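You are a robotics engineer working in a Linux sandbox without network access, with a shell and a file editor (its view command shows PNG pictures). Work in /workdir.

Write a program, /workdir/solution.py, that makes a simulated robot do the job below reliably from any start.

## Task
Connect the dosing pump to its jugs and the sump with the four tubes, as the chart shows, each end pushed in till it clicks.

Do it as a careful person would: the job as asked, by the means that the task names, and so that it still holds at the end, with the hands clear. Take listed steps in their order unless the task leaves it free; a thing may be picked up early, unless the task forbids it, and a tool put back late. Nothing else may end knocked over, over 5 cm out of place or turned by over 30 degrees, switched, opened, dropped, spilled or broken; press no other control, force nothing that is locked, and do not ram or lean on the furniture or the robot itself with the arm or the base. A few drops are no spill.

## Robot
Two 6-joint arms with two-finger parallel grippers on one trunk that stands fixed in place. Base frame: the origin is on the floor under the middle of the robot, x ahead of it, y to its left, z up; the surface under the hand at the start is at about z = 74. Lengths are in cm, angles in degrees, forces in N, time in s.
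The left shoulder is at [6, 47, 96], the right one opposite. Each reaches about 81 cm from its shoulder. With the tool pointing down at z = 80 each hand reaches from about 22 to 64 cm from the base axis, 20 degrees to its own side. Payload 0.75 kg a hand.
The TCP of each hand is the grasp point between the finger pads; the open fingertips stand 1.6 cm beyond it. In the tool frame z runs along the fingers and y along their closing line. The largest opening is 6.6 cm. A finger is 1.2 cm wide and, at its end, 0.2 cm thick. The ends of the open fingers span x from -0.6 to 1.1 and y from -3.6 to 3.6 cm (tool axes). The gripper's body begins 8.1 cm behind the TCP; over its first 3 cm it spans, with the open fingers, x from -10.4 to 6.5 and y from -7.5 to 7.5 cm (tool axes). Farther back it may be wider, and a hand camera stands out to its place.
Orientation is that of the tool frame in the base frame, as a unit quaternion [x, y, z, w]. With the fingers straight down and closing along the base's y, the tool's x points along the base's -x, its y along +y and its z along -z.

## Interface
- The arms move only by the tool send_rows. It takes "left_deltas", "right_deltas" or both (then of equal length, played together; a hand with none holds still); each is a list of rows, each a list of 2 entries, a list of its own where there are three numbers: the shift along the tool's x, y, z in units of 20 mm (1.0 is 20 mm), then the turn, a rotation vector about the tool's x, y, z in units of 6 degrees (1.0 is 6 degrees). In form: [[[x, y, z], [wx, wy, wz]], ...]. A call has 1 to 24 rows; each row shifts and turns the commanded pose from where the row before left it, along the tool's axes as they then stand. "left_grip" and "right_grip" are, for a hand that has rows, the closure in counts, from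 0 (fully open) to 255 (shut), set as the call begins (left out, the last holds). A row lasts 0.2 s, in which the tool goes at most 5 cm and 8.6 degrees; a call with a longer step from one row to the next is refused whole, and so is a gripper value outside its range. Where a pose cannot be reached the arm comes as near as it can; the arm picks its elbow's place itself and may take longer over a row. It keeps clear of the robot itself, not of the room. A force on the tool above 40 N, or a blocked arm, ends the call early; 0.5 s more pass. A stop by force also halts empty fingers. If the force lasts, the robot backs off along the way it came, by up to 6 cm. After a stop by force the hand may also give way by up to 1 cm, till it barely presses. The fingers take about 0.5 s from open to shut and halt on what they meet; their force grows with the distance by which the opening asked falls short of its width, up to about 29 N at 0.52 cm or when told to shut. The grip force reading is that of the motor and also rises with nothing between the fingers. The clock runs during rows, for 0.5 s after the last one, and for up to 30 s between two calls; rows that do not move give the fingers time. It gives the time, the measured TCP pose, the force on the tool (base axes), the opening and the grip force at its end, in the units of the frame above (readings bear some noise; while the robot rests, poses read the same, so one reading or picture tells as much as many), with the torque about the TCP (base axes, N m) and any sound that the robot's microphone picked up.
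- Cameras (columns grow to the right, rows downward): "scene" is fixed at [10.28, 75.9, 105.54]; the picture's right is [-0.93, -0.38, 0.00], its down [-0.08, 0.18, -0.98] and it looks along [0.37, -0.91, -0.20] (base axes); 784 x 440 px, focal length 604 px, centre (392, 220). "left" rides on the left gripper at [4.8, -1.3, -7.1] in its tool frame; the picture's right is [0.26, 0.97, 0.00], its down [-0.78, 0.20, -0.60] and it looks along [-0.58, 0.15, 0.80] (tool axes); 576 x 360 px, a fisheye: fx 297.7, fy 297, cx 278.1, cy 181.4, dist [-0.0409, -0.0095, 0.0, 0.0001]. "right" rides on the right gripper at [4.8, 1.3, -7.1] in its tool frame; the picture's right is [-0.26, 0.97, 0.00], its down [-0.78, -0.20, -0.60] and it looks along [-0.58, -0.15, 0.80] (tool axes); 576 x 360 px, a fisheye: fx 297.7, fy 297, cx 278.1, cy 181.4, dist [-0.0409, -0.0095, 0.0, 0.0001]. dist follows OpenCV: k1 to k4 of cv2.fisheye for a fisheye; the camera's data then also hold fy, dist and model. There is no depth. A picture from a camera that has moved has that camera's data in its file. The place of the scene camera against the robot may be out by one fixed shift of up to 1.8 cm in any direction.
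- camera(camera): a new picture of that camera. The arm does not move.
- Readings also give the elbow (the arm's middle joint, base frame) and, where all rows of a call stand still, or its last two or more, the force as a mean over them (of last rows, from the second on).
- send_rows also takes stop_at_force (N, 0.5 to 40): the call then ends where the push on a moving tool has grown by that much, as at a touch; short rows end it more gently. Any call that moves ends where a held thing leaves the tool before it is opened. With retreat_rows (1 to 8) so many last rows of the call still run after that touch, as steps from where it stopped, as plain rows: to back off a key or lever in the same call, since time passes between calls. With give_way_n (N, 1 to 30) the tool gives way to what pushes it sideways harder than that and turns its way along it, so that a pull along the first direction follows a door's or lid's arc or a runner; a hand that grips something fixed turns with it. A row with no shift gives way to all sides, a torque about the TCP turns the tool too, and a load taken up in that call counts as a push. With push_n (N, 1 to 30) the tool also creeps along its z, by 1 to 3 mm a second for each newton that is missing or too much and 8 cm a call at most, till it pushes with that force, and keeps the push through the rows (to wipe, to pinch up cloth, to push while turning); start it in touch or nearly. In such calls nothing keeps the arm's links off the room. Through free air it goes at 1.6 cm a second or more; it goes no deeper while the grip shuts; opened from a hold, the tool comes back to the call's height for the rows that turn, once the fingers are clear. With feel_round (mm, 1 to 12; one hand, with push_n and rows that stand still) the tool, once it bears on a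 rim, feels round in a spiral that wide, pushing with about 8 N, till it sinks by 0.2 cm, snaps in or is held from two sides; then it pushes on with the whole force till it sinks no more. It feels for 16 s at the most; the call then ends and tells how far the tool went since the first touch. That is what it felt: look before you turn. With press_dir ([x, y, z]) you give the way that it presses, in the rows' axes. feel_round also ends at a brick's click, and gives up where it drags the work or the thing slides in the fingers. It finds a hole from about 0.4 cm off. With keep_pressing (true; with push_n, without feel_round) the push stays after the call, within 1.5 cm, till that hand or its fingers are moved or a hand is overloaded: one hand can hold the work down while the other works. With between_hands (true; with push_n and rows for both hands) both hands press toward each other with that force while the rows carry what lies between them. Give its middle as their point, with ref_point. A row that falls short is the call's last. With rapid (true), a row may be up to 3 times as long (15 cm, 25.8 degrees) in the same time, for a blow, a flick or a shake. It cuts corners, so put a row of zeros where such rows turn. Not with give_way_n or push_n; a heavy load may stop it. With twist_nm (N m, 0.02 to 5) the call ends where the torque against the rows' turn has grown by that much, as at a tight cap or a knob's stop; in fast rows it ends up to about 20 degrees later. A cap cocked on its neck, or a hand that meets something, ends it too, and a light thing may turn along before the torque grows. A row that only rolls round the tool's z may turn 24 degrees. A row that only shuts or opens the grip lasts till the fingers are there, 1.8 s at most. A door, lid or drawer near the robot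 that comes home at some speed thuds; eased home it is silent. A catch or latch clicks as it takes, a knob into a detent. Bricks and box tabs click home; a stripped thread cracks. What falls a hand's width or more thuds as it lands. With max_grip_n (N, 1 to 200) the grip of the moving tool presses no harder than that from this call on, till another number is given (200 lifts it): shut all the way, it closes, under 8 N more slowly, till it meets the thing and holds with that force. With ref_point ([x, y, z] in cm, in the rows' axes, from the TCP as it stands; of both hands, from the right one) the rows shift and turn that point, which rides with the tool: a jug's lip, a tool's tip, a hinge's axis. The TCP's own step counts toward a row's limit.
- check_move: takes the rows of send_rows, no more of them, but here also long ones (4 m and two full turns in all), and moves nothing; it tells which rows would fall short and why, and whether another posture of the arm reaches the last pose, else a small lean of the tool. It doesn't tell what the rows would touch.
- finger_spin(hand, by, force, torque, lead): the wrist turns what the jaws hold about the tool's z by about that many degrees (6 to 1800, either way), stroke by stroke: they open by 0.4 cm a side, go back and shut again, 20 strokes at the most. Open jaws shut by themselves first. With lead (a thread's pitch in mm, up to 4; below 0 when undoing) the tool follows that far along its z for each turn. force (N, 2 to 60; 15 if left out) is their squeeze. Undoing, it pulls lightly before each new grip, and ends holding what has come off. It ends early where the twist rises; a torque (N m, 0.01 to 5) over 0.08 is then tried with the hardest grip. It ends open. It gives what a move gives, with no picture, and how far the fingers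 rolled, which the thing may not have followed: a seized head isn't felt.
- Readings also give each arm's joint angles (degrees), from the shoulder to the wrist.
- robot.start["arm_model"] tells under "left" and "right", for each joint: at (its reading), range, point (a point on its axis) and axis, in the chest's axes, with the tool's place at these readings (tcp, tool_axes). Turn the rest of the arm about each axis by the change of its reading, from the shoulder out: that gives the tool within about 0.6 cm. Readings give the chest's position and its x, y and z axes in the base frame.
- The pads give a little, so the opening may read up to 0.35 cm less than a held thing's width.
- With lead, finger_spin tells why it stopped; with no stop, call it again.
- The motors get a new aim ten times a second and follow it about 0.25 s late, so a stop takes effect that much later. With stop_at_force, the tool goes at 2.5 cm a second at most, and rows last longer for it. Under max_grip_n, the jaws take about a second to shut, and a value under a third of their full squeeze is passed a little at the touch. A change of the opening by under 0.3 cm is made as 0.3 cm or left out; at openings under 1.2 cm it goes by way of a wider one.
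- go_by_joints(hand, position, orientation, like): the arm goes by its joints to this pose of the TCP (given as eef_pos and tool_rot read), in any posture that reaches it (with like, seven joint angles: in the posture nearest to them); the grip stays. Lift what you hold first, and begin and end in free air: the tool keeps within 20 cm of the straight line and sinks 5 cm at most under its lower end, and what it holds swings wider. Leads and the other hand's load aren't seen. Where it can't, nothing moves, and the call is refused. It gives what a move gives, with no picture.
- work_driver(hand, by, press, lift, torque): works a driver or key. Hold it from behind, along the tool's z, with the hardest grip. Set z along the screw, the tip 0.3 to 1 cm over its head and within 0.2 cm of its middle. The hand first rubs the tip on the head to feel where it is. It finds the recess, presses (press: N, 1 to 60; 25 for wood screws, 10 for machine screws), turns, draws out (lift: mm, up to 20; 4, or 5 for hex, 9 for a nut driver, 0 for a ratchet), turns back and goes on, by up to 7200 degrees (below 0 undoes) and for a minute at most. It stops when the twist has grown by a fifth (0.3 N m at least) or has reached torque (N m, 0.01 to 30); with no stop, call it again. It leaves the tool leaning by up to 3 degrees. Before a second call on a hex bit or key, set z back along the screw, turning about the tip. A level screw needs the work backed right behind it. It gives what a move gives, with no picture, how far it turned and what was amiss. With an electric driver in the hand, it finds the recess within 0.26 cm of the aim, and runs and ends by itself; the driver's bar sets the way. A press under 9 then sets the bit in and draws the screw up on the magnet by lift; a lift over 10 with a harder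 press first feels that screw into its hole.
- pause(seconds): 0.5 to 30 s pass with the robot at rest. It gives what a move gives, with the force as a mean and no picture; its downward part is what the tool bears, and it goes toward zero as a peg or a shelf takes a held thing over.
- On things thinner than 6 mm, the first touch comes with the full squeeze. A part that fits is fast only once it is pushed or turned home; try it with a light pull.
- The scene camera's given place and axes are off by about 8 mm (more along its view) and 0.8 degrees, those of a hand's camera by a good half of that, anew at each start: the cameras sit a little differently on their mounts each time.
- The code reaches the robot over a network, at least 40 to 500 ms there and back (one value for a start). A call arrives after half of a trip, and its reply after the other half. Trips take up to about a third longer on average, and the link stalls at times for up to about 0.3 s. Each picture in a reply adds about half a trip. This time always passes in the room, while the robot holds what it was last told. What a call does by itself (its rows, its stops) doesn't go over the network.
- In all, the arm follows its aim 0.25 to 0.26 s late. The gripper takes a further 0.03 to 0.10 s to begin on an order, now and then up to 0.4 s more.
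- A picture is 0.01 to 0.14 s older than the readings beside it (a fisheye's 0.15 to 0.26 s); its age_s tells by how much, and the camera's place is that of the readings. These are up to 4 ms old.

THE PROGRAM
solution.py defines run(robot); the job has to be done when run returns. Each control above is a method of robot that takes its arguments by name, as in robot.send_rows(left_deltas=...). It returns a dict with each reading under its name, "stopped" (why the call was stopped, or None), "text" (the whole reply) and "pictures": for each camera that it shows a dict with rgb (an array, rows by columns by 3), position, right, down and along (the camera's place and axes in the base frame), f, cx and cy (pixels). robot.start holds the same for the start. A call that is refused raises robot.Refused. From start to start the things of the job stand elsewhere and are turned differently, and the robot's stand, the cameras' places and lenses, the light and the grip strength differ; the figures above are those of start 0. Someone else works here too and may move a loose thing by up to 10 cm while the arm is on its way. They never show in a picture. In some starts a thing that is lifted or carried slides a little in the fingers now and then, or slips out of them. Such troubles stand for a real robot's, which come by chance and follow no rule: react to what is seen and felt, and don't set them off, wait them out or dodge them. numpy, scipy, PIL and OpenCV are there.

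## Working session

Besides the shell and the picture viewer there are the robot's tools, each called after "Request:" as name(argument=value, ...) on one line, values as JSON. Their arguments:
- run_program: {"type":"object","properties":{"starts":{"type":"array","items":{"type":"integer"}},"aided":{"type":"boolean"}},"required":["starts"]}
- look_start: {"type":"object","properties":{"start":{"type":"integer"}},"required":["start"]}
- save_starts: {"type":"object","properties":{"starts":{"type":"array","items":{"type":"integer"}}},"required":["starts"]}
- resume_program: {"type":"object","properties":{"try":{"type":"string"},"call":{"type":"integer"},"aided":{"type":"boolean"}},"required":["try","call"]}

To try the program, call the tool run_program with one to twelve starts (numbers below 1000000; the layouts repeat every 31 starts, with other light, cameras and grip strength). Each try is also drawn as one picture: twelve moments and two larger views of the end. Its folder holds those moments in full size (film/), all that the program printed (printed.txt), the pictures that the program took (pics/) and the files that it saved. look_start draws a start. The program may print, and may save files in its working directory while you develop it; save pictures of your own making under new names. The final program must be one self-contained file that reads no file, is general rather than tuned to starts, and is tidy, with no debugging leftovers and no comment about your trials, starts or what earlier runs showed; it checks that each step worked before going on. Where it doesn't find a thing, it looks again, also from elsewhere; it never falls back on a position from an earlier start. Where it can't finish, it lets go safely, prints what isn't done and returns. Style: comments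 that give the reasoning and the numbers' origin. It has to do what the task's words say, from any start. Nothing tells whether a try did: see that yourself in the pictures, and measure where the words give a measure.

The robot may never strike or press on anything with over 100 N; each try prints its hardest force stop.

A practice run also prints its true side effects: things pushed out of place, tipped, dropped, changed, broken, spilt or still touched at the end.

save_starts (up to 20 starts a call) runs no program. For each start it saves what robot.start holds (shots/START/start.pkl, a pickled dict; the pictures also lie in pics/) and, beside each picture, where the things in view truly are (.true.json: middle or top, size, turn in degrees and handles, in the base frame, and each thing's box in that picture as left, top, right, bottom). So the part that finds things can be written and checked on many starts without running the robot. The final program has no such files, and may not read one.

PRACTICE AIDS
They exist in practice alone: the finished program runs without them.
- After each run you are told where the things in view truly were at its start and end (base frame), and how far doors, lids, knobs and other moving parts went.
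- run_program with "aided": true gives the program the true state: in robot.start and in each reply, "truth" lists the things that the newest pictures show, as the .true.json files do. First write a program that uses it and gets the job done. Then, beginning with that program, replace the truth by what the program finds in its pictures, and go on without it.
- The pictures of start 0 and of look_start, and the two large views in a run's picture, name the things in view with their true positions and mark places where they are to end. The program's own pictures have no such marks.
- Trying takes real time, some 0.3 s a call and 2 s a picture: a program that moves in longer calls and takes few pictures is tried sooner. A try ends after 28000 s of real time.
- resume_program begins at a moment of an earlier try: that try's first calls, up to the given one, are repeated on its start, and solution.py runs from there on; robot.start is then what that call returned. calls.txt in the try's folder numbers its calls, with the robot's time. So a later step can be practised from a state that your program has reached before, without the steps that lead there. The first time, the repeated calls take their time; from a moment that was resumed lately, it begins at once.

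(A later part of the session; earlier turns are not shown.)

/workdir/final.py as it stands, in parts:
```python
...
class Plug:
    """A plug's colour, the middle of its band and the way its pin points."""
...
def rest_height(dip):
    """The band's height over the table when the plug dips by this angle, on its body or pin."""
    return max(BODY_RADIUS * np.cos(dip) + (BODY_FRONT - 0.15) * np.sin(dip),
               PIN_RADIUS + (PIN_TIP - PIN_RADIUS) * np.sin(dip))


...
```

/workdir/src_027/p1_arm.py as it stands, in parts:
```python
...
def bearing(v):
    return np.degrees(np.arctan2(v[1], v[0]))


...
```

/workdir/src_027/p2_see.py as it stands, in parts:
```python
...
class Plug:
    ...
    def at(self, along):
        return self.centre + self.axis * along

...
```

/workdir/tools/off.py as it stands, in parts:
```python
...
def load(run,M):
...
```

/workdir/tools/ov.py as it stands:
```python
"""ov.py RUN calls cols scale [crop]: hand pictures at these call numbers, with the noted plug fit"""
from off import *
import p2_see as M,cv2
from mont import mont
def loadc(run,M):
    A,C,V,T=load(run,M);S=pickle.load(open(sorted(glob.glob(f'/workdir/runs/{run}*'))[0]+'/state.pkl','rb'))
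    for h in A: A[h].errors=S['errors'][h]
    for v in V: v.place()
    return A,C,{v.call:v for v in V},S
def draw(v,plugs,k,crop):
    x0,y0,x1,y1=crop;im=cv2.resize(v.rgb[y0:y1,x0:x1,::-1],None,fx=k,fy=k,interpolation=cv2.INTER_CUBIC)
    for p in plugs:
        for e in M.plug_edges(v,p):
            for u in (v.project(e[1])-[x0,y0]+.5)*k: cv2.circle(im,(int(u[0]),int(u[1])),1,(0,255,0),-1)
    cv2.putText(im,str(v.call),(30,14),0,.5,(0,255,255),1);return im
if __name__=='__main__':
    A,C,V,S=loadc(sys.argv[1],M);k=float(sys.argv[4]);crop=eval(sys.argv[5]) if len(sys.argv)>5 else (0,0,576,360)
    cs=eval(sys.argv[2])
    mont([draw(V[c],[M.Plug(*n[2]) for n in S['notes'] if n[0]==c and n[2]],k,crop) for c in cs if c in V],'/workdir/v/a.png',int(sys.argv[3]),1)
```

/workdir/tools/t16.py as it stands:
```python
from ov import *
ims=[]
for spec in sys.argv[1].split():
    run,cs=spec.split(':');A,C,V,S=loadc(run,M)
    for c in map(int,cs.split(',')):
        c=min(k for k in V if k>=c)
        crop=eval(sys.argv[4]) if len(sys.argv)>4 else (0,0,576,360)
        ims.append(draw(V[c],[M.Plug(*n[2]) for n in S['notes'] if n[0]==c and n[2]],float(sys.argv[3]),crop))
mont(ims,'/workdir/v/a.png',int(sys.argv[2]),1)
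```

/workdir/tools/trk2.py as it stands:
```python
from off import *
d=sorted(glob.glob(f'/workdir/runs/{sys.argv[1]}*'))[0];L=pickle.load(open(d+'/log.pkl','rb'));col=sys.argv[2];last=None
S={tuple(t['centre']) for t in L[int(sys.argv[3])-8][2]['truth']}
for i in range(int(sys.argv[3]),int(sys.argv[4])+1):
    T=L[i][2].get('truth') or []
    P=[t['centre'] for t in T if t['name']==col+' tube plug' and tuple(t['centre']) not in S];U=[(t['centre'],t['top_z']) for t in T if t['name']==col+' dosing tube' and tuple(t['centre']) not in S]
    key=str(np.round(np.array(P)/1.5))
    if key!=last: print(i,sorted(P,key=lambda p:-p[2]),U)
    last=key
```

```bash
cd /workdir/tools; python notes.py 028_start166,028_start160; python notes.py 028 | grep -E "^##|P:|EXC|SHOULDER|@|DETOUR" | grep -v "All eight" | awk '/^##/{s=($2~/166|160/)} !s' | cut -c1-170
```

```text
## 028_start160
50 buffer jug R c6.5 (23,2) h-78 dip-0 0 -17 curl-1 DETOUR held.65 lay(26,7)
73 buffer jug L c2.3 (26,8) h-103 dip-1 40 0 curl-1 held.72 n-80 d-140 <13:.56 16:.91!>
118 pump B in R c0.2 (29,-5) h148 dip33 40 -10
   122 P: pump B in: the plug lies nearer to something than it seemed
128 pump B in R c0.8 (29,-5) h149 dip33 33 -17 held.38 n10 <25:-1.14 25:-1.16 25:-1.17> SHOULDER
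   173 P: pump B in: the plug does not stand in the pump B in
   193 P: pump B in: the blue plug lies where it cannot be taken
   199 P: Giving up the tube from the buffer jug to the pump B in: the blue plug is not to be found
200 calcium jug L c3.5 (25,-12) h-76 dip-1 33 -24 curl-1
   203 P: calcium jug: the plug does not lie as it did
210 calcium jug L c4.1 (26,-12) h-77 dip1 33 -17 curl-1
   215 P: calcium jug: the plug does not lie as it did
222 calcium jug L c3.5 (25,-12) h-78 dip-1 33 -17 curl-1
   225 P: calcium jug: the plug does not lie as it did
232 calcium jug L c3.6 (26,-12) h-78 dip2 33 -17 curl-1
   235 P: calcium jug: the plug does not lie as it did
242 calcium jug L c3.4 (26,-12) h-77 dip3 33 -17 curl-1
   247 P: calcium jug: the plug does not lie as it did
259 calcium jug L c2.7 (25,-12) h-78 dip-2 33 -17 curl-1
   262 P: calcium jug: the plug does not lie as it did
269 calcium jug L c3.1 (26,-12) h-78 dip-1 33 -17 curl-1
   272 P: calcium jug: the plug does not lie as it did
279 calcium jug L c3.3 (26,-12) h-78 dip2 33 -17 curl-1
   284 P: calcium jug: the plug does not lie as it did
   286 P: Giving up the tube from the calcium jug to the pump A in: no plug could be put into the calcium jug
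287 sump A R c2.2 (27,-33) h100 dip0 40 0 curl-1 held.80 n-110 d170 <10:.50 13:.87!>
327 pump A out R c0.1 (28,-38) h143 dip33 40 0 held.80 n-40 <13:.47 16:.84!>
361 sump B R c1.1 (30,-25) h114 dip1 40 -10 curl1. held.79 n100 d160 <13:.56 16:.94!>
406 pump B out R c0.1 (29,-34) h-144 dip34 40 0 held.62 n-30 <16:.54 19:.94!>
   442 P: No plug has clicked into: calcium jug, pump A in, pump B in
## 028_start166
50 buffer jug L c6.9 (23,-0) h-75 dip-0 0 -17 curl-1 DETOUR held.62 lay(26,5)
73 buffer jug L c9.5 (25,6) h-147 dip3 33 24 curl-1 held.75 n-70 d-170 <25:-1.11 25:-1.06 25:-1.16> SHOULDER <16:.36 19:.85!>
137 pump B in R c0.2 (25,2) h168 dip6 40 0 held.75 n70 <13:.53 16:-1.02!>
173 calcium jug L c1.2 (34,-11) h-68 dip-1 40 0 curl-1 held.83 n-110 d-170 <16:.83 19:-1.02!>
222 pump A in L c0.8 (31,16) h137 dip33 40 0 held.68 n0 <25:.70 25:.72 25:.74> SHOULDER <27:.56 27:.59 27:.61>
   280 P: pump A in: the left arm stopped: stopped in row 4 (left hand): F at 42 N
284 sump A R c1.7 (25,-12) h93 dip-0 40 10 curl1. held.70 n110 d170 <16:.55 19:.95!>
332 pump A out R c0.6 (32,-27) h-139 dip29 40 0 held.51 n0 <13:.53 16:.97!>
366 sump B R c0.1 (35,-25) h80 dip0 40 0 curl1. held.77 n100 d170 <19:.52 19:.93!>
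413 pump B out R c0.6 (34,-31) h-145 dip29 40 0 held.46 n0 <13:.60 16:-1.02!>
   448 P: No plug has clicked into: pump A in
## 028_start114
   268 P: pump A out: the hand met something on its way down
310 sump B L c4.8 (39,-3) h110 dip0 -10 0 curl1. DETOUR held.80 lay(36,-2)
## 028_start115
131 calcium jug L c4.8 (41,6) h-116 dip-0 -10 0 curl-1 DETOUR held.73 lay(38,5)
## 028_start117
## 028_start119
99 pump B in R c0.1 (38,-3) h152 dip31 40 0 held.72 n60 <16:.77 19:.83 19:-1.20> SHOULDER <19:.79 19:.96!>
   204 P: pump A in: the hand met something on its way down
   219 P: pump A in: the hand met something on its way down
## 028_start121
132 calcium jug L c4.9 (40,2) h-99 dip1 0 0 curl-1 DETOUR held.73 lay(36,1)
## 028_start122
   297 P: sump B: the plug does not lie as it did
   351 P: pump B out: the plug does not lie as it did
## 028_start126
## 028_start141
## 028_start154
133 calcium jug R c4.8 (37,2) h-124 dip0 -10 0 curl-1 DETOUR held.63 lay(34,2)
## 028_start165
```

```bash
cd /workdir/tools; python notes.py 028_start160 118 235 | cut -c1-200
```

```text
## 028_start160
118 new? (([28.81 -5.06 75.50] [-.71 .44 -.55] .82))
118 way pump B in (.24 right [28.81 -5.06 75.50] [-.71 .44 -.55] (40 -10 3.20) True 0)
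120 pick view [-.17 .06 .29] [-.76 .48 -.44] .87 err[.08 .28 .23]
122 pick view [-.27 .10 .47] [-.81 .49 -.33] .74 err[-.04 .33 .47]
122 P: pump B in: the plug lies nearer to something than it seemed
126 new? ()
128 new? (([28.77 -5.05 75.51] [-.72 .43 -.54] .87))
128 way pump B in (.83 right [28.77 -5.05 75.51] [-.72 .43 -.54] (33 -17 3.20) True 0)
130 pick view [-.13 .05 .28] [-.76 .46 -.46] .86 err[.08 .27 .22]
132 pick view [-.30 .10 .57] [-.81 .49 -.33] .70 err[-.12 .34 .59]
138 closed 1.28 [-.32 -.00 .79] [.84 .00 .54]
140 held [-.29 -.00 .87] [.88 -.05 .47] (.38 .35) err[-.29 .23 .60]
140 insert pump B in right 10
143 hold change 1.17 -.00 .58
143 ring [.03 .06 .01] .97
145 hold change .67 -.01 .58
145 ring [-.03 .03 .00] .96
148 hold change 2.28 .03 .46
148 ring [.04 .04 -.03] .96
152 at 0 0 [.04 -.05 .01] [-.02 .01 -1.00] <3:.41 5:.41 7:.43 10:-1.04 13:-1.17 16:-1.18 19:-1.18 19:-1.19 19:-1.16 22:-1.15 22:-1.17 22:-1.18 25:-1.14 25:-1.16 25:-1.17>
167 shoulder .35
173 tail .00
173 P: pump B in: the plug does not stand in the pump B in
181 new? ()
183 new? ()
185 new? ()
187 new? ()
189 new? ()
191 new? ()
193 new? (([42.40 -15.73 82.43] [.68 -.56 -.48] .56))
193 P: pump B in: the blue plug lies where it cannot be taken
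195 new? ()
197 new? ()
199 new? ()
199 P: Giving up the tube from the buffer jug to the pump B in: the blue plug is not to be found
200 way calcium jug (3.48 left [25.45 -12.11 74.75] [.24 -.97 .01] (33 -24 2.00) True -1.00)
203 pick view [.06 .37 -.00] [.23 -.97 .01] .10 err[.35 .57 -.05]
203 P: calcium jug: the plug does not lie as it did
208 new? ()
210 new? (([25.53 -12.11 74.62] [.22 -.98 -.01] .93) ([30.03 -11.05 74.58] [.24 -.97 -.05] .88))
210 way calcium jug (4.13 left [25.53 -12.11 74.62] [.22 -.98 -.01] (33 -17 2.00) True -1.00)
213 pick view [-.10 .04 -.01] [.21 -.98 -.03] .51 err[.26 .25 -.21]
215 pick view [-.07 .03 .21] [.21 -.98 -.03] .37 err[.29 .24 .02]
215 P: calcium jug: the plug does not lie as it did
220 new? ()
222 new? (([25.48 -12.14 74.71] [.21 -.98 .02] .98) ([29.95 -11.06 74.64] [.21 -.98 -.06] .94))
222 way calcium jug (3.46 left [25.48 -12.14 74.71] [.21 -.98 .02] (33 -17 2.00) True -1.00)
225 pick view [.12 -.54 -.04] [.12 -.99 -.01] .20 err[.38 -.37 -.14]
225 P: calcium jug: the plug does not lie as it did
230 new? ()
232 new? (([30.00 -11.10 74.65] [.24 -.97 -.02] .87) ([25.53 -12.10 74.70] [.21 -.98 -.04] .84))
232 way calcium jug (3.61 left [25.53 -12.10 74.70] [.21 -.98 -.04] (33 -17 2.00) True -1.00)
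235 pick view [-.11 -.00 -.01] [.20 -.98 -.04] .20 err[.23 .22 -.13]
235 P: calcium jug: the plug does not lie as it did
```

```bash
cd /workdir/tools; python t16.py "028_start160:129,131,137,141,143,146 028_start160:201,203,213,215" 3 0.8
```

```text
(no output)
```

View /workdir/v/a.png

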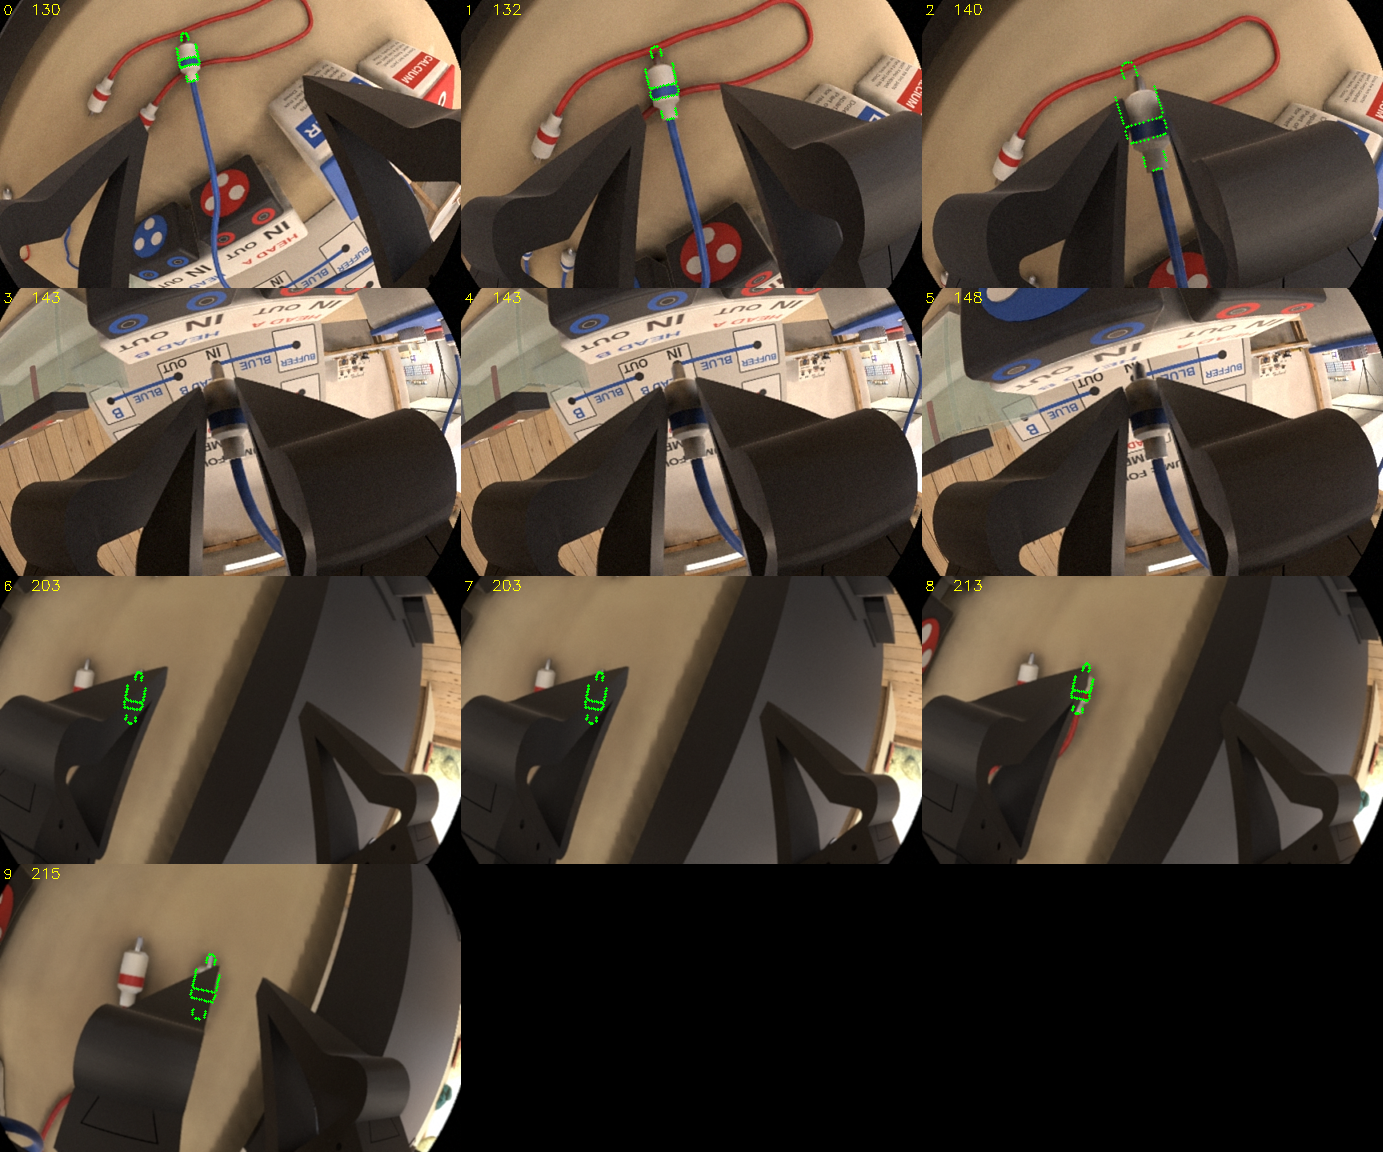

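```bash
cd /workdir/tools; python t16.py "028_start160:120,122,130,132,140" 5 3.2 "(195,25,285,225)"; python - <<'EOF'
from off import *
L=pickle.load(open('/workdir/runs/028_start160/log.pkl','rb'))
for c in (118,120,122,130,132,140,143,148,181):
    print(c,[(t['centre'],t['tilt']) for t in L[c][2]['truth'] if 'blue tube plug' in t['name'] and t['centre'][1]>-20])
EOF
```

```text
118 [([39.2, 1.6, 85.7], 1), ([28.1, -5.0, 75.3], 57)]
120 [([39.2, 1.6, 85.7], 1), ([28.1, -5.0, 75.3], 57)]
122 [([39.2, 1.6, 85.7], 1), ([28.1, -5.0, 75.3], 57)]
130 [([39.2, 1.6, 85.7], 1), ([28.1, -5.0, 75.3], 57)]
132 [([39.2, 1.6, 85.7], 1), ([28.1, -5.0, 75.3], 57)]
140 [([39.2, 1.6, 85.7], 1), ([28.1, -4.8, 79.0], 57)]
143 [([39.2, 1.6, 85.7], 1), ([37.6, -18.9, 87.6], 19)]
148 [([39.2, 1.6, 85.7], 1), ([40.4, -18.0, 85.1], 20)]
181 [([39.2, 1.6, 85.7], 1), ([42.9, -18.5, 82.9], 82)]
```

View /workdir/v/a.png

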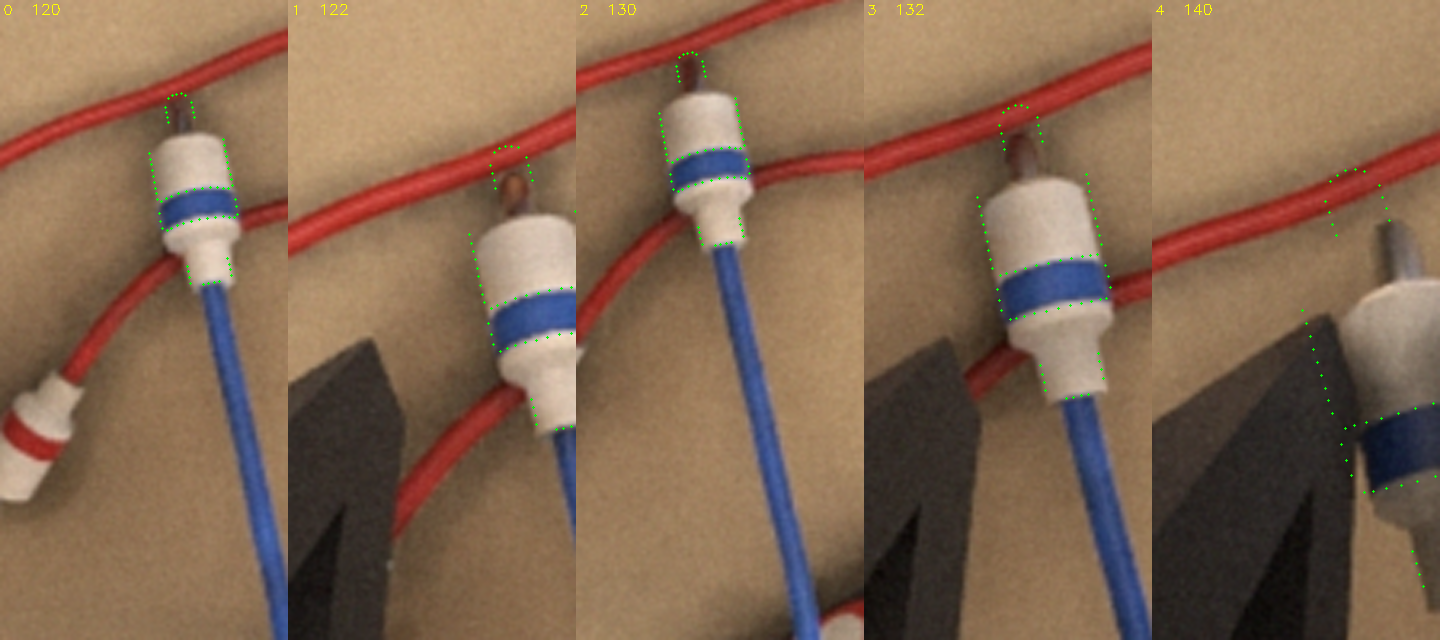

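```bash
cd /workdir/tools; cat > mkpick.py <<'EOF'
"""dataset of picks: known plug, pick views, truth"""
from ov import *
out=[]
for d in sorted(sum((glob.glob(f'/workdir/runs/{g}*') for g in sys.argv[1].split(',')),[])):
    run=d.split('/')[-1]
    A,C,V,S=loadc(run,M);N=S['notes'];L=pickle.load(open(d+'/log.pkl','rb'))
    W=[i for i,n in enumerate(N) if n[1][0]=='way']
    for a,b in zip(W,W[1:]+[len(N)]):
        seg=N[a:b];pv=[n for n in seg if n[1][0]=='pick view'];H=[n for n in seg if n[1][0]=='held'];cl=[n for n in seg if n[1][0]=='closed']
        if not pv: continue
        w=seg[0][1][2];hand=w[1];calls=[n[0] for n in pv];colour=pv[0][2][0];known=M.Plug(colour,w[2],w[3])
        P=[t for t in L[calls[-1]][2]['truth'] if 'plug' in t['name']]
        t=min(P,key=lambda t:np.linalg.norm(np.array(t['centre'])-known.at(.6))) if P else None
        if abs(w[3][2])<.1: continue
        out.append(dict(run=run,port=seg[0][1][1],hand=hand,colour=colour,known=(w[2],w[3]),grasp=w[4],calls=calls,rgb=[L[c][2]['pictures'][hand]['rgb'] for c in calls],truth=t,
            q=[V[c].q for c in calls],gains=C[hand].gains,errors=A[hand].errors,start={k:(v if k!='pictures' else {hand:{kk:vv for kk,vv in v[hand].items() if kk!='rgb'}}) for k,v in L[0][2].items() if k!='truth'},
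            pv=[n[2][1:]+(n[1][3],) for n in pv],held=H[0][1][1:] if H else None,closed=cl[0][1][1:] if cl else None,msg=[n[1][1] for n in seg if n[1][0]=='P:']))
    del V,L
pickle.dump(out,open('/workdir/v/picks.pkl','wb'));print(len(out))
EOF
python mkpick.py 024,025,027,028; cat > t41.py <<'EOF'
from ov import *
D=pickle.load(open('/workdir/v/picks.pkl','rb'));A=[]
for e in D:
    t=e['truth']
    if t is None: continue
    r=[]
    for c,a in (e['known'],e['pv'][-1][:2]):
        p=M.Plug('',c,a);r+=[p.at(.6)[2]-t['centre'][2],np.degrees(p.dip)-(90-t['tilt'])]
    dep=np.nan
    if e['held']:
        c,a=e['held'][:2];dep=(c-[.02,0,1.0])@np.array([-a[2],0,a[0]])
    r+=[dep,90-t['tilt'],t['centre'][2]-74-(M.rest_height(np.radians(90-t['tilt']))-.6*np.cos(np.radians(t['tilt'])))];A.append(r)
    if abs(r[0])>.35 or abs(r[2])>.35 or abs(r[1])>6 or abs(r[3])>6 or abs(dep)>.35 or e['msg'] and 'All' not in e['msg'][0] and 'No plug' not in e['msg'][0]: print(e['run'][2:].replace('start',''),e['port'],e['hand'][0],np.array(r),'%.2f'%e['pv'][-1][2],[m[-30:] for m in e['msg'] if 'All' not in m and 'No plug' not in m])
A=np.array(A);print(len(A));print(np.nanpercentile(A,[2,16,50,84,98],axis=0))
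EOF
python t41.py
```

```text
172
4_0 pump B out r [-0.25  6.16  0.15  1.15  0.11 30.    0.06] 0.89 []
4_1 pump B out r [-0.03 -1.32  0.05 -0.07  0.1  40.    0.  ] 0.86 ['plug lies askew in the fingers']
4_1 pump B out r [-0.13 -0.49  0.14 -0.12  0.66 44.    0.01] 0.83 []
4_19 pump A in l [-0.31 12.    0.12  1.74  0.28 33.    0.08] 0.96 []
4_4 pump A out l [-0.05 -1.6   0.29 -0.28  0.44 36.   -0.  ] 0.77 []
5_104 pump B in r [-0.26 12.1  -0.08  0.94   nan 31.    0.03] 0.89 [' met something on its way down']
5_104 calcium jug l [ 0.43  1.74  0.08  0.6   0.26 33.    0.08] 0.91 ['alcium jug is not where it was', 'calcium jug is not to be found']
5_96 pump B in l [ 0.02 -2.   -0.11 -2.21 -0.55 52.    0.05] 0.85 []
5_96 pump B in l [-0.05  1.18 -0.22  3.3    nan 16.    0.11] 0.87 [' met something on its way down']
5_96 pump B in l [-0.08 -1.17 -0.18  1.37 -0.5  16.    0.11] 0.87 [' lies where it cannot be taken']
5_98 pump B out r [-0.02  0.08  0.37  1.34  0.19 34.    0.05] 0.85 []
7_110 sump A r [-0.19 -1.37  0.25  0.76  0.29 25.    0.11] 0.82 ['ug does not go into the sump A']
7_120 pump B out r [-0.09  0.   -0.36 -2.07 -0.26 33.    0.08] 0.85 []
7_123 pump A in l [-0.   -0.94  0.1  -0.38   nan 32.    0.  ] 0.94 [' met something on its way down']
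7_127 pump A out r [-0.4   0.57  0.03  0.3   0.06 32.    0.1 ] 0.92 []
7_134 pump B in r [-0.1   0.09 -0.18 -0.69  0.4  50.    0.08] 0.81 []
8_114 pump A out l [-0.16 -0.83  0.09 -0.05   nan 33.    0.08] 0.85 [' met something on its way down']
8_117 pump A in l [ 0.69  1.62  0.09  0.6   0.16 35.    0.02] 0.94 []
8_119 pump A in r [-0.12 -0.66 -0.23 -0.64   nan 40.    0.  ] 0.86 [' met something on its way down']
8_119 pump A in r [-0.14 -0.45 -0.03  1.22   nan 40.    0.  ] 0.67 [' met something on its way down']
8_122 pump B out r [ 0.01 36.27  0.12 38.28   nan  0.    0.05] 0.00 ['he plug does not lie as it did']
8_154 pump A out r [ 0.19  0.18  0.16  1.45  0.35 34.    0.05] 0.92 []
8_160 pump B in r [ -0.13   0.68   0.47 -13.77    nan  33.     0.08] 0.74 ['er to something than it seemed']
8_160 pump B in r [ -0.11  -0.47   0.59 -13.86   0.03  33.     0.08] 0.70 ['oes not stand in the pump B in', ' lies where it cannot be taken', 'e blue plug is not to be found']
8_166 pump A in l [-0.19 -0.1  -0.14  0.56  0.03 33.    0.08] 0.86 [' row 4 (left hand): F at 42 N ']
172
[[-0.3  -2.68 -0.28 -2.15 -0.26 16.   -0.  ]
 [-0.2  -1.1  -0.11 -0.68 -0.07 31.    0.03]
 [-0.09 -0.24  0.03  0.19  0.03 33.    0.08]
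 [ 0.04  0.61  0.15  0.95  0.18 37.    0.08]
 [ 0.24  4.47  0.33  2.7   0.34 51.16  0.11]]
```

```bash
cd /workdir/tools; python notes.py 028_start166 50 137 | grep -v "new?" | cut -c1-210; python notes.py 028_start166 222 284 | cut -c1-250
```

```text
## 028_start166
50 survey .57 ((jug 13) (plug 8) (plug 11) (plug 8) (plug 7) (plug 5) (pump 17) (pump 13) (pump 10) (pump 14) (plug 6) (plug 5) (jug 6) (plug 5) (sump 5) (sump 4) (port 1))
50 plugs ((red [33.68 -10.71 74.70] -68.47) (red [37.97 -9.07 74.70] -67.53) (red [30.05 -11.75 74.71] 93.24) (blue [27.73 .60 74.70] -75.06) (blue [23.21 -.47 74.71] -74.85) (red [25.43 -
50 way buffer jug (6.90 left [23.21 -.47 74.71] [.26 -.97 .00] (0 -17 2.00) False -1.00)
53 pick view [.01 -.01 -.00] [.22 -.98 -.00] .90 err[.25 .13 -.09]
55 pick view [-.01 -.01 -.10] [.21 -.98 -.02] .75 err[.23 .13 -.20]
61 closed 1.32 [-.36 -.00 1.48] [1.00 .00 .00]
63 held [-.28 -.03 1.44] [1.00 .01 -.01] (.62 .62) err[.22 .00 -.09]
63 lay down [26.00 5.69 74.75] [-.75 -.67 .00] (-.69 0)
73 way buffer jug (9.53 left [25.42 5.89 74.79] [-.84 -.54 -.05] (33 24 2.00) True -1.00)
75 pick view [.06 -.05 .04] [-.85 -.53 -.03] .94 err[.17 .02 .01]
77 pick view [.04 -.06 .06] [-.85 -.53 -.02] .82 err[.16 .02 .04]
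83 closed 1.30 [-.54 .00 .97] [.84 .00 .54]
85 held [-.59 -.02 1.06] [.84 -.03 .55] (.75 .75) err[.14 -.01 .05]
87 hang [31.00 10.00 111.00] -170.00 0 [-56.29 22.32 47.77 -.30 110.57 -91.59]
88 hang [31.00 10.00 111.00] -170.00 0 [-56.23 22.29 47.43 -.11 111.20 12.18]
90 hang [31.00 10.00 111.00] -170.00 0 [-62.78 -17.94 128.18 114.21 16.60 -67.09]
91 hang [35.47 4.97 111.00] -170.00 0 [-59.29 -4.84 116.24 121.48 14.29 -73.02]
91 insert buffer jug left -70
95 hold change 2.75 .00 .85
95 ring [-.08 .07 .18] .84
97 hold change 2.87 .00 .88
97 ring [-.07 .09 .18] .77
100 hold change 2.51 .00 .92
100 ring [-.06 .08 .13] .76
104 at 0 0 [.01 -.00 -.01] [.01 -.01 -1.00] <3:.23 5:.33 7:.42 10:.49 13:.56 16:.60 19:.93 19:-1.03 19:-1.11 22:-1.08 22:-1.06 22:-1.13 25:-1.11 25:-1.06 25:-1.16>
119 shoulder .35
125 tail .70 <6:.30 12:.31 16:.36 19:.85!>
137 way pump B in (.24 right [24.67 1.74 75.07] [-.97 .20 -.11] (40 0 3.20) True 0)

## 028_start166
222 new? (([31.19 16.39 75.43] [-.62 .57 -.54] .75))
222 way pump A in (.75 left [31.19 16.39 75.43] [-.62 .57 -.54] (40 0 3.20) True 0)
224 pick view [-.05 -.08 .30] [-.61 .56 -.56] .87 err[.17 .14 .09]
226 pick view [-.03 -.09 .05] [-.61 .57 -.55] .86 err[.19 .14 -.14]
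232 closed 1.38 [-.42 .00 .70] [.76 .00 .65]
234 held [-.41 -.03 .66] [.75 .01 .66] (.63 .68) err[.15 .12 -.13]
234 insert pump A in left 0
237 hold change -.16 .00 .88
237 ring [-.01 .12 -.03] .80
239 hold change .25 .00 .88
239 ring [-.08 .14 -.03] .81
242 hold change .59 .01 1.00
242 ring [-.03 .14 -.06] .66
246 at 0 0 [.09 -.01 -.00] [-.01 -.00 -1.00] <3:.19 5:.30 7:.31 10:.36 13:.40 16:.40 19:.62 19:.62 19:.70 22:.67 22:.68 22:.75 25:.70 25:.72 25:.74>
261 shoulder .35
267 tail .70 <6:.26 12:.28 16:.41 19:.45 19:.47 19:.49 23:.50 23:.57 23:.54 27:.56 27:.59 27:.61>
280 P: pump A in: the left arm stopped: stopped in row 4 (left hand): F at 42 N
284 way sump A (1.67 right [25.43 -11.81 74.71] [-.06 1.00 .00] (40 10 2.40) True 1.00)
```

```bash
cd /workdir/tools; cat > t42.py <<'EOF'
"""t42.py RUN from to: press notes with force and true plug"""
from off import *
d=glob.glob(f'/workdir/runs/{sys.argv[1]}')[0];L=pickle.load(open(d+'/log.pkl','rb'));N=pickle.load(open(d+'/state.pkl','rb'))['notes']
for c,n,_ in N:
    if int(sys.argv[2])<=c<=int(sys.argv[3]) and n[0] in('press','at','tail'):
        k=L[c][1];h='left' if 'left_deltas' in k else 'right';p=np.array(L[c][2][h+'_eef_pos'])
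        P=[t for t in L[c][2]['truth'] if 'plug' in t['name']];t=min(P,key=lambda t:np.linalg.norm(p-t['centre']))
        print(c,n[0],n[1],*( [n[2],n[3].round(0),n[4]] if n[0]=='press' else []),t['centre'],t['tilt'],L[c][2][h+'_grip_width'],L[c][2][h+'_finger_force'])
EOF
python t42.py 028_start166 240 281
```

```text
246 at 0 [46.2, -3.7, 84.0] 2 1.38 25.9
247 press 3 [ 0.09 -0.08 -0.19] [-2.  4.  7.]  [46.2, -3.8, 83.9] 7 1.38 25.9
248 press 5 [ 0.08 -0.05 -0.3 ] [-2.  4. 10.]  [46.2, -3.8, 83.8] 6 1.38 26.1
249 press 7 [ 0.08 -0.05 -0.31] [-4.  6. 13.]  [46.2, -3.8, 83.8] 6 1.38 25.8
250 press 10 [ 0.09 -0.03 -0.36] [ 2. -4. 16.]  [46.2, -3.8, 83.7] 6 1.38 25.6
251 press 13 [ 0.09 -0.   -0.4 ] [-4.  5. 20.]  [46.2, -3.8, 83.7] 6 1.38 25.8
252 press 16 [ 0.02 -0.02 -0.4 ] [-2.  4. 23.]  [46.1, -3.8, 83.6] 6 1.38 25.8
253 press 19 [-0.09 -0.01 -0.62] [-4.  7. 26.]  [46.0, -3.7, 83.6] 5 1.35 25.8
254 press 19 [ 0.17  0.   -0.62] [-1.  1. 26.]  [46.1, -3.7, 83.6] 4 1.35 26.0
255 press 19 [-0.14  0.03 -0.7 ] [-5.  6. 28.]  [46.1, -3.7, 83.5] 7 1.32 26.0
256 press 22 [ 0.03  0.01 -0.67] [-1. -2. 30.]  [46.1, -3.7, 83.6] 4 1.32 26.0
257 press 22 [-0.06 -0.   -0.68] [-2. -3. 30.]  [45.9, -3.7, 83.6] 1 1.32 26.2
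258 press 22 [-0.28  0.   -0.75] [-5.  6. 32.]  [45.9, -3.7, 83.5] 5 1.32 25.6
259 press 25 [ 0.02  0.   -0.7 ] [-1. -5. 34.]  [46.1, -3.7, 83.6] 2 1.32 25.9
260 press 25 [-0.12 -0.02 -0.72] [-3. -3. 34.]  [45.8, -3.7, 83.5] 2 1.32 26.1
261 press 25 [-0.22 -0.01 -0.74] [-8. 11. 35.]  [46.0, -3.8, 83.5] 5 1.32 26.1
267 tail 0.7 [46.2, -3.8, 83.6] 4 0.7 25.8
268 press 6 [ 0.09  0.02 -0.26] [-3.  5. 10.]  [46.2, -3.8, 83.6] 4 0.7 26.0
269 press 12 [ 0.1   0.03 -0.28] [-0. -1. 17.]  [46.2, -3.8, 83.6] 4 0.7 26.2
270 press 16 [ 0.1   0.01 -0.41] [-0.  1. 21.]  [46.1, -3.8, 83.6] 5 0.7 26.2
271 press 19 [ 0.13 -0.01 -0.45] [ 2. -6. 26.]  [46.1, -3.8, 83.5] 6 0.7 25.7
272 press 19 [ 0.09 -0.01 -0.47] [-1. -2. 26.]  [45.9, -3.8, 83.5] 4 0.7 26.3
273 press 19 [-0.03  0.02 -0.49] [-5. 10. 25.]  [46.1, -3.8, 83.5] 8 0.7 25.9
274 press 23 [ 0.26  0.01 -0.5 ] [  3. -10.  30.]  [46.2, -3.8, 83.5] 7 0.7 25.9
275 press 23 [ 0.13  0.01 -0.57] [ 1. -9. 32.]  [45.9, -3.8, 83.5] 5 0.7 26.3
276 press 23 [-0.02  0.03 -0.54] [-7. 11. 29.]  [46.1, -3.8, 83.5] 8 0.7 25.8
277 press 27 [ 0.27  0.03 -0.56] [  4. -12.  36.]  [46.1, -3.8, 83.5] 8 0.7 26.1
278 press 27 [ 0.2   0.03 -0.59] [ 2. -8. 35.]  [45.9, -3.8, 83.4] 7 0.7 25.8
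279 press 27 [-0.22  0.06 -0.61] [-9. 13. 32.]  [45.9, -3.8, 83.4] 8 0.7 26.2
```

```bash
cd /workdir/tools; python t16.py "028_start166:220,234,237,239,242,282" 3 0.85; ls ../runs/028_start166/film
```

```text
00_0s.png
01_28s.png
02_69s.png
03_98s.png
04_127s.png
05_185s.png
06_231s.png
07_325s.png
08_406s.png
09_503s.png
10_695s.png
11_740s.png
```

View /workdir/v/a.png

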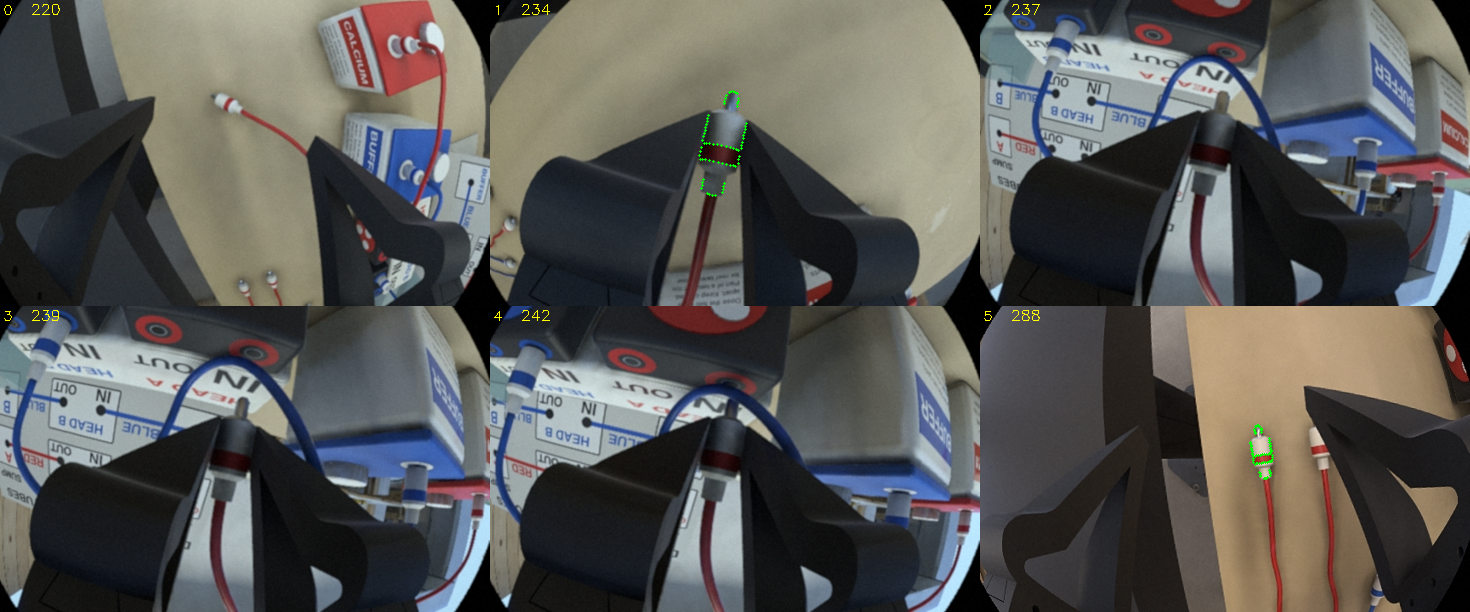

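View /workdir/runs/028_start166/film.png

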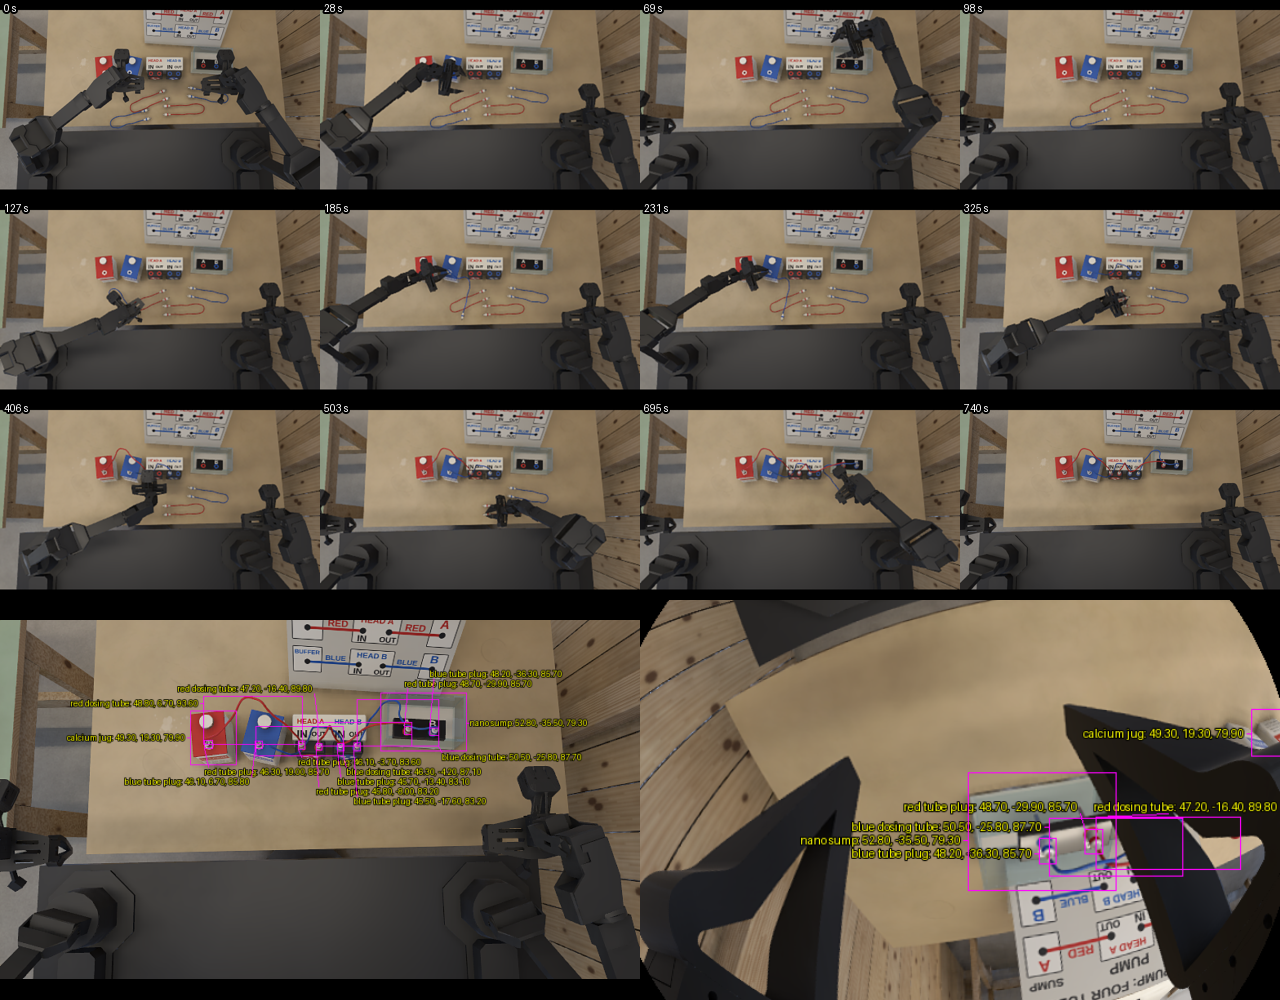

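```bash
cd /workdir/tools; cat > t43.py <<'EOF'
"""tube shape at the end against the azimuths used"""
from off import *
from p1_arm import bearing
R=[]
for d in sorted(sum((glob.glob(f'/workdir/runs/{g}*') for g in sys.argv[1].split(',')),[])):
    L=pickle.load(open(d+'/log.pkl','rb'));N=pickle.load(open(d+'/state.pkl','rb'))['notes']
    W=[i for i,n in enumerate(N) if n[1][0]=='way'];I={}
    for a,b in zip(W,W[1:]+[len(N)]):
        seg=N[a:b];pr=[n for n in seg if n[1][0]=='press' and 'snap' in n[1][4]]
        if not pr: continue
        w=seg[0][1][2];az=[n for n in seg if n[1][0]=='insert'][-1][1][3];c=pr[0][0];h=w[1]
        p=np.array(L[c][2][h+'_eef_pos']);P=[np.array(t['centre']) for t in L[c][2]['truth'] if 'plug' in t['name']]
        I[seg[0][1][1]]=(az,w[6],bearing(w[3]),-np.degrees(np.arcsin(w[3][2])),w[4][1],min(P,key=lambda x:np.linalg.norm(x-p)),c,h[0],w[2])
    for f,s,col in(('buffer jug','pump B in','blue'),('calcium jug','pump A in','red'),('sump A','pump A out','red'),('sump B','pump B out','blue')):
        if f in I and s in I:
            a,b=I[f],I[s];mid=(a[5]+b[5])/2
            for k in range(b[6]+6,len(L)):
                T=[t for t in L[k][2]['truth'] if t['name']==col+' dosing tube' and np.linalg.norm((t['centre']-mid)[:2])<9 and t['centre'][2]>80]
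                if T and L[k][0]=='camera': break
            if not T: continue
            t=T[0];R.append((f,d.split('/')[-1][1:].replace('start',''),a[0],a[1],b[0],b[7],b[2],b[3],b[4],bearing(b[8]-a[5]),bearing(a[5]-b[5]),np.linalg.norm((a[5]-b[5])[:2]),t['centre'][2],t['centre'][0]-mid[0]))
    del L
pickle.dump(R,open('/workdir/v/tubes.pkl','wb'))
for f in('buffer jug','calcium jug','sump A','sump B'):
    r=[x for x in R if x[0]==f];print(f,len(r),'ok (n1,n2):',' '.join('%d,%d%s'%(x[2],x[4],'' if 25<x[7]<45 else '(dip%d)'%x[7]) for x in sorted(r,key=lambda x:x[4]) if x[12]>91.5))
    for x in r:
        if x[12]<=91.5: print('   ',x[1],'n1 %d curl %d n2 %d %s h%.0f dip%.0f roll%d at%.0f toanchor%.0f span%.0f z%.1f dx%.1f'%x[2:])
EOF
python t43.py 024,025,027,028
```

```text
Traceback (most recent call last):
  File "/workdir/tools/t43.py", line 13, in <module>
    I[seg[0][1][1]]=(az,w[6],bearing(w[3]),-np.degrees(np.arcsin(w[3][2])),w[4][1],min(P,key=lambda x:np.linalg.norm(x-p)),c,h[0],w[2])
                        ~^^^
IndexError: tuple index out of range
```

```bash
cd /workdir/tools; sed -i 's/(az,w\[6\],/(az,w[6] if len(w)>6 else 0,/' t43.py; python t43.py 024,025,027,028
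```

```text
buffer jug 39 ok (n1,n2): -100,-10 -110,-10 -100,-10 -90,0 -110,0 -90,0 -110,0 -100,0 -100,0 -90,0 -100,0 -110,0 -100,0 -70,0 -90,0 -90,10 -90,10 -100,20 -90,20 -90,20 -90,20 -90,20 -110,20 -80,20(dip50) -90,60 -110,60 -90,60 -70,60 -110,60 -80,70 -110,70 -80,70 -80,70 -100,70(dip47) -90,70 -110,70 -80,70(dip47)
    25_104 n1 -110 curl 0 n2 70 r h-95 dip30 roll35 at-131 toanchor88 span20 z90.9 dx-3.4
    28_166 n1 -70 curl -1 n2 70 r h169 dip6 roll0 at-167 toanchor89 span20 z87.3 dx0.8
calcium jug 37 ok (n1,n2): -110,-20 -110,-10 -100,-10(dip46) -110,-10(dip57) -90,-10 -110,0 -110,0(dip16) -110,0 -110,0 -110,10 -110,10 -100,10 -100,10(dip45) -100,10 -120,10 -100,10 -110,10 -110,10 -100,10 -110,10 -100,20(dip52) -110,20 -100,20 -110,20 -120,20 -110,20 -100,20 -120,20(dip55) -100,20 -90,20 -110,20 -110,30(dip45) -110,30 -100,30
    25_102 n1 -110 curl 0 n2 10 l h134 dip39 roll-10 at-161 toanchor96 span22 z89.0 dx1.8
    27_127 n1 -110 curl -1 n2 0 l h157 dip25 roll0 at-161 toanchor87 span22 z89.9 dx3.5
    27_135 n1 -100 curl -1 n2 0 l h145 dip33 roll0 at-163 toanchor89 span23 z91.2 dx-0.1
sump A 38 ok (n1,n2): 110,-10 100,-10 110,-10 110,0 110,0 110,0(dip47) 110,0 110,0 110,0 110,0 110,0 110,0 110,0 90,0 70,0 110,0 110,0 110,0 70,0 110,0 110,0 110,0 110,0 110,0 80,0 110,10 110,10 110,10 110,10 110,10 110,10 110,10 110,10 110,10
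    27_129 n1 -110 curl -1 n2 0 r h144 dip34 roll0 at-162 toanchor-83 span20 z89.2 dx-4.2
    28_160 n1 -110 curl -1 n2 -40 r h143 dip33 roll0 at-162 toanchor-84 span20 z89.2 dx-4.8
    28_165 n1 -100 curl -1 n2 -10 r h128 dip29 roll0 at-179 toanchor-95 span21 z89.6 dx-4.3
    28_166 n1 110 curl 1 n2 0 r h-139 dip29 roll0 at171 toanchor-82 span22 z89.9 dx-0.6
sump B 42 ok (n1,n2): 100,-60 90,-20 110,-10 100,-10 100,-10 110,-10 110,-10(dip22) 100,-10 110,-10 110,0 90,0 100,0 100,0 110,0 100,0 110,0 100,0 110,0 110,0 100,0 110,0 110,0 100,0 100,0 110,0 100,0 110,0 110,0 100,0 110,0 110,10 110,10 110,10 110,10 100,10 100,10 110,10
    25_104 n1 100 curl 0 n2 0 r h-146 dip35 roll0 at161 toanchor-81 span19 z90.9 dx-4.4
    27_129 n1 100 curl 1 n2 0 r h-150 dip37 roll0 at150 toanchor-78 span17 z89.2 dx-3.6
    28_160 n1 100 curl 1 n2 -30 r h-144 dip34 roll0 at156 toanchor-78 span17 z89.2 dx-4.1
    28_165 n1 110 curl 1 n2 0 r h-135 dip45 roll0 at163 toanchor-89 span18 z89.6 dx-3.4
    28_166 n1 100 curl 1 n2 0 r h-145 dip29 roll0 at160 toanchor-81 span19 z89.9 dx-0.1
```

```bash
cd /workdir/tools; python t16.py "028_start166:94,134,136,151,174,191 028_start166:345,381,424" 3 0.8; python trk2.py 028_start166 blue 63 175 | cut -c1-200 | awk 'NR%2==1' | head -40
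```

```text
63 [[23.1, -0.9, 78.2], [27.7, -0.1, 74.8]] [([22.8, 10.5, 75.3], 78.3)]
65 [[25.5, 4.9, 76.1], [25.1, 5.1, 74.7]] [([33.5, 12.7, 74.7], 76.2)]
68 [[26.3, 4.4, 75.1], [24.8, 5.5, 74.8]] [([33.4, 12.9, 74.5], 75.3)]
86 [[26.6, 4.2, 91.6], [25.0, 5.4, 90.9]] [([33.0, 12.2, 87.4], 91.4)]
88 [[29.2, 8.3, 111.1], [30.8, 9.5, 110.5]] [([36.4, 0.2, 113.0], 114.1)]
90 [[31.0, 9.5, 111.3], [20.1, 5.4, 79.2]] [([24.6, 5.8, 98.9], 113.6)]
92 [[43.2, 7.2, 97.7], [24.7, 1.3, 75.5]] [([36.8, 1.4, 89.8], 101.8)]
94 [[44.5, 9.8, 89.4], [24.5, 1.6, 75.1]] [([39.0, 2.7, 84.2], 94.0)]
98 [[46.1, 6.9, 88.1], [24.4, 1.5, 75.1]] [([39.6, 0.8, 82.9], 92.6)]
101 [[46.0, 6.8, 87.1], [24.4, 1.4, 75.0]] [([39.6, 0.7, 82.0], 91.6)]
113 [[46.0, 6.7, 86.1], [23.9, 1.6, 74.9]] [([39.4, 0.9, 81.1], 90.7)]
116 [[46.0, 6.7, 86.2], [23.9, 1.6, 74.9]] [([39.4, 0.9, 81.1], 90.7)]
119 [[46.0, 6.7, 86.2], [23.9, 1.6, 74.9]] [([39.4, 0.9, 81.1], 90.7)]
151 [[43.8, -15.3, 89.7], [46.0, 6.7, 85.8]] [([45.9, -5.3, 89.2], 95.1)]
153 [[44.6, -16.2, 87.6], [46.0, 6.7, 85.8]] [([45.9, -5.3, 88.1], 93.0)]
157 [[46.0, 6.7, 85.8], [45.7, -13.3, 85.3]] [([46.4, -4.2, 87.8], 91.9)]
160 [[46.0, 6.7, 85.8], [45.6, -13.4, 84.7]] [([46.4, -4.3, 87.6], 91.6)]
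163 [[46.0, 6.7, 85.8], [45.7, -13.3, 84.0]] [([46.5, -4.2, 87.5], 91.3)]
```

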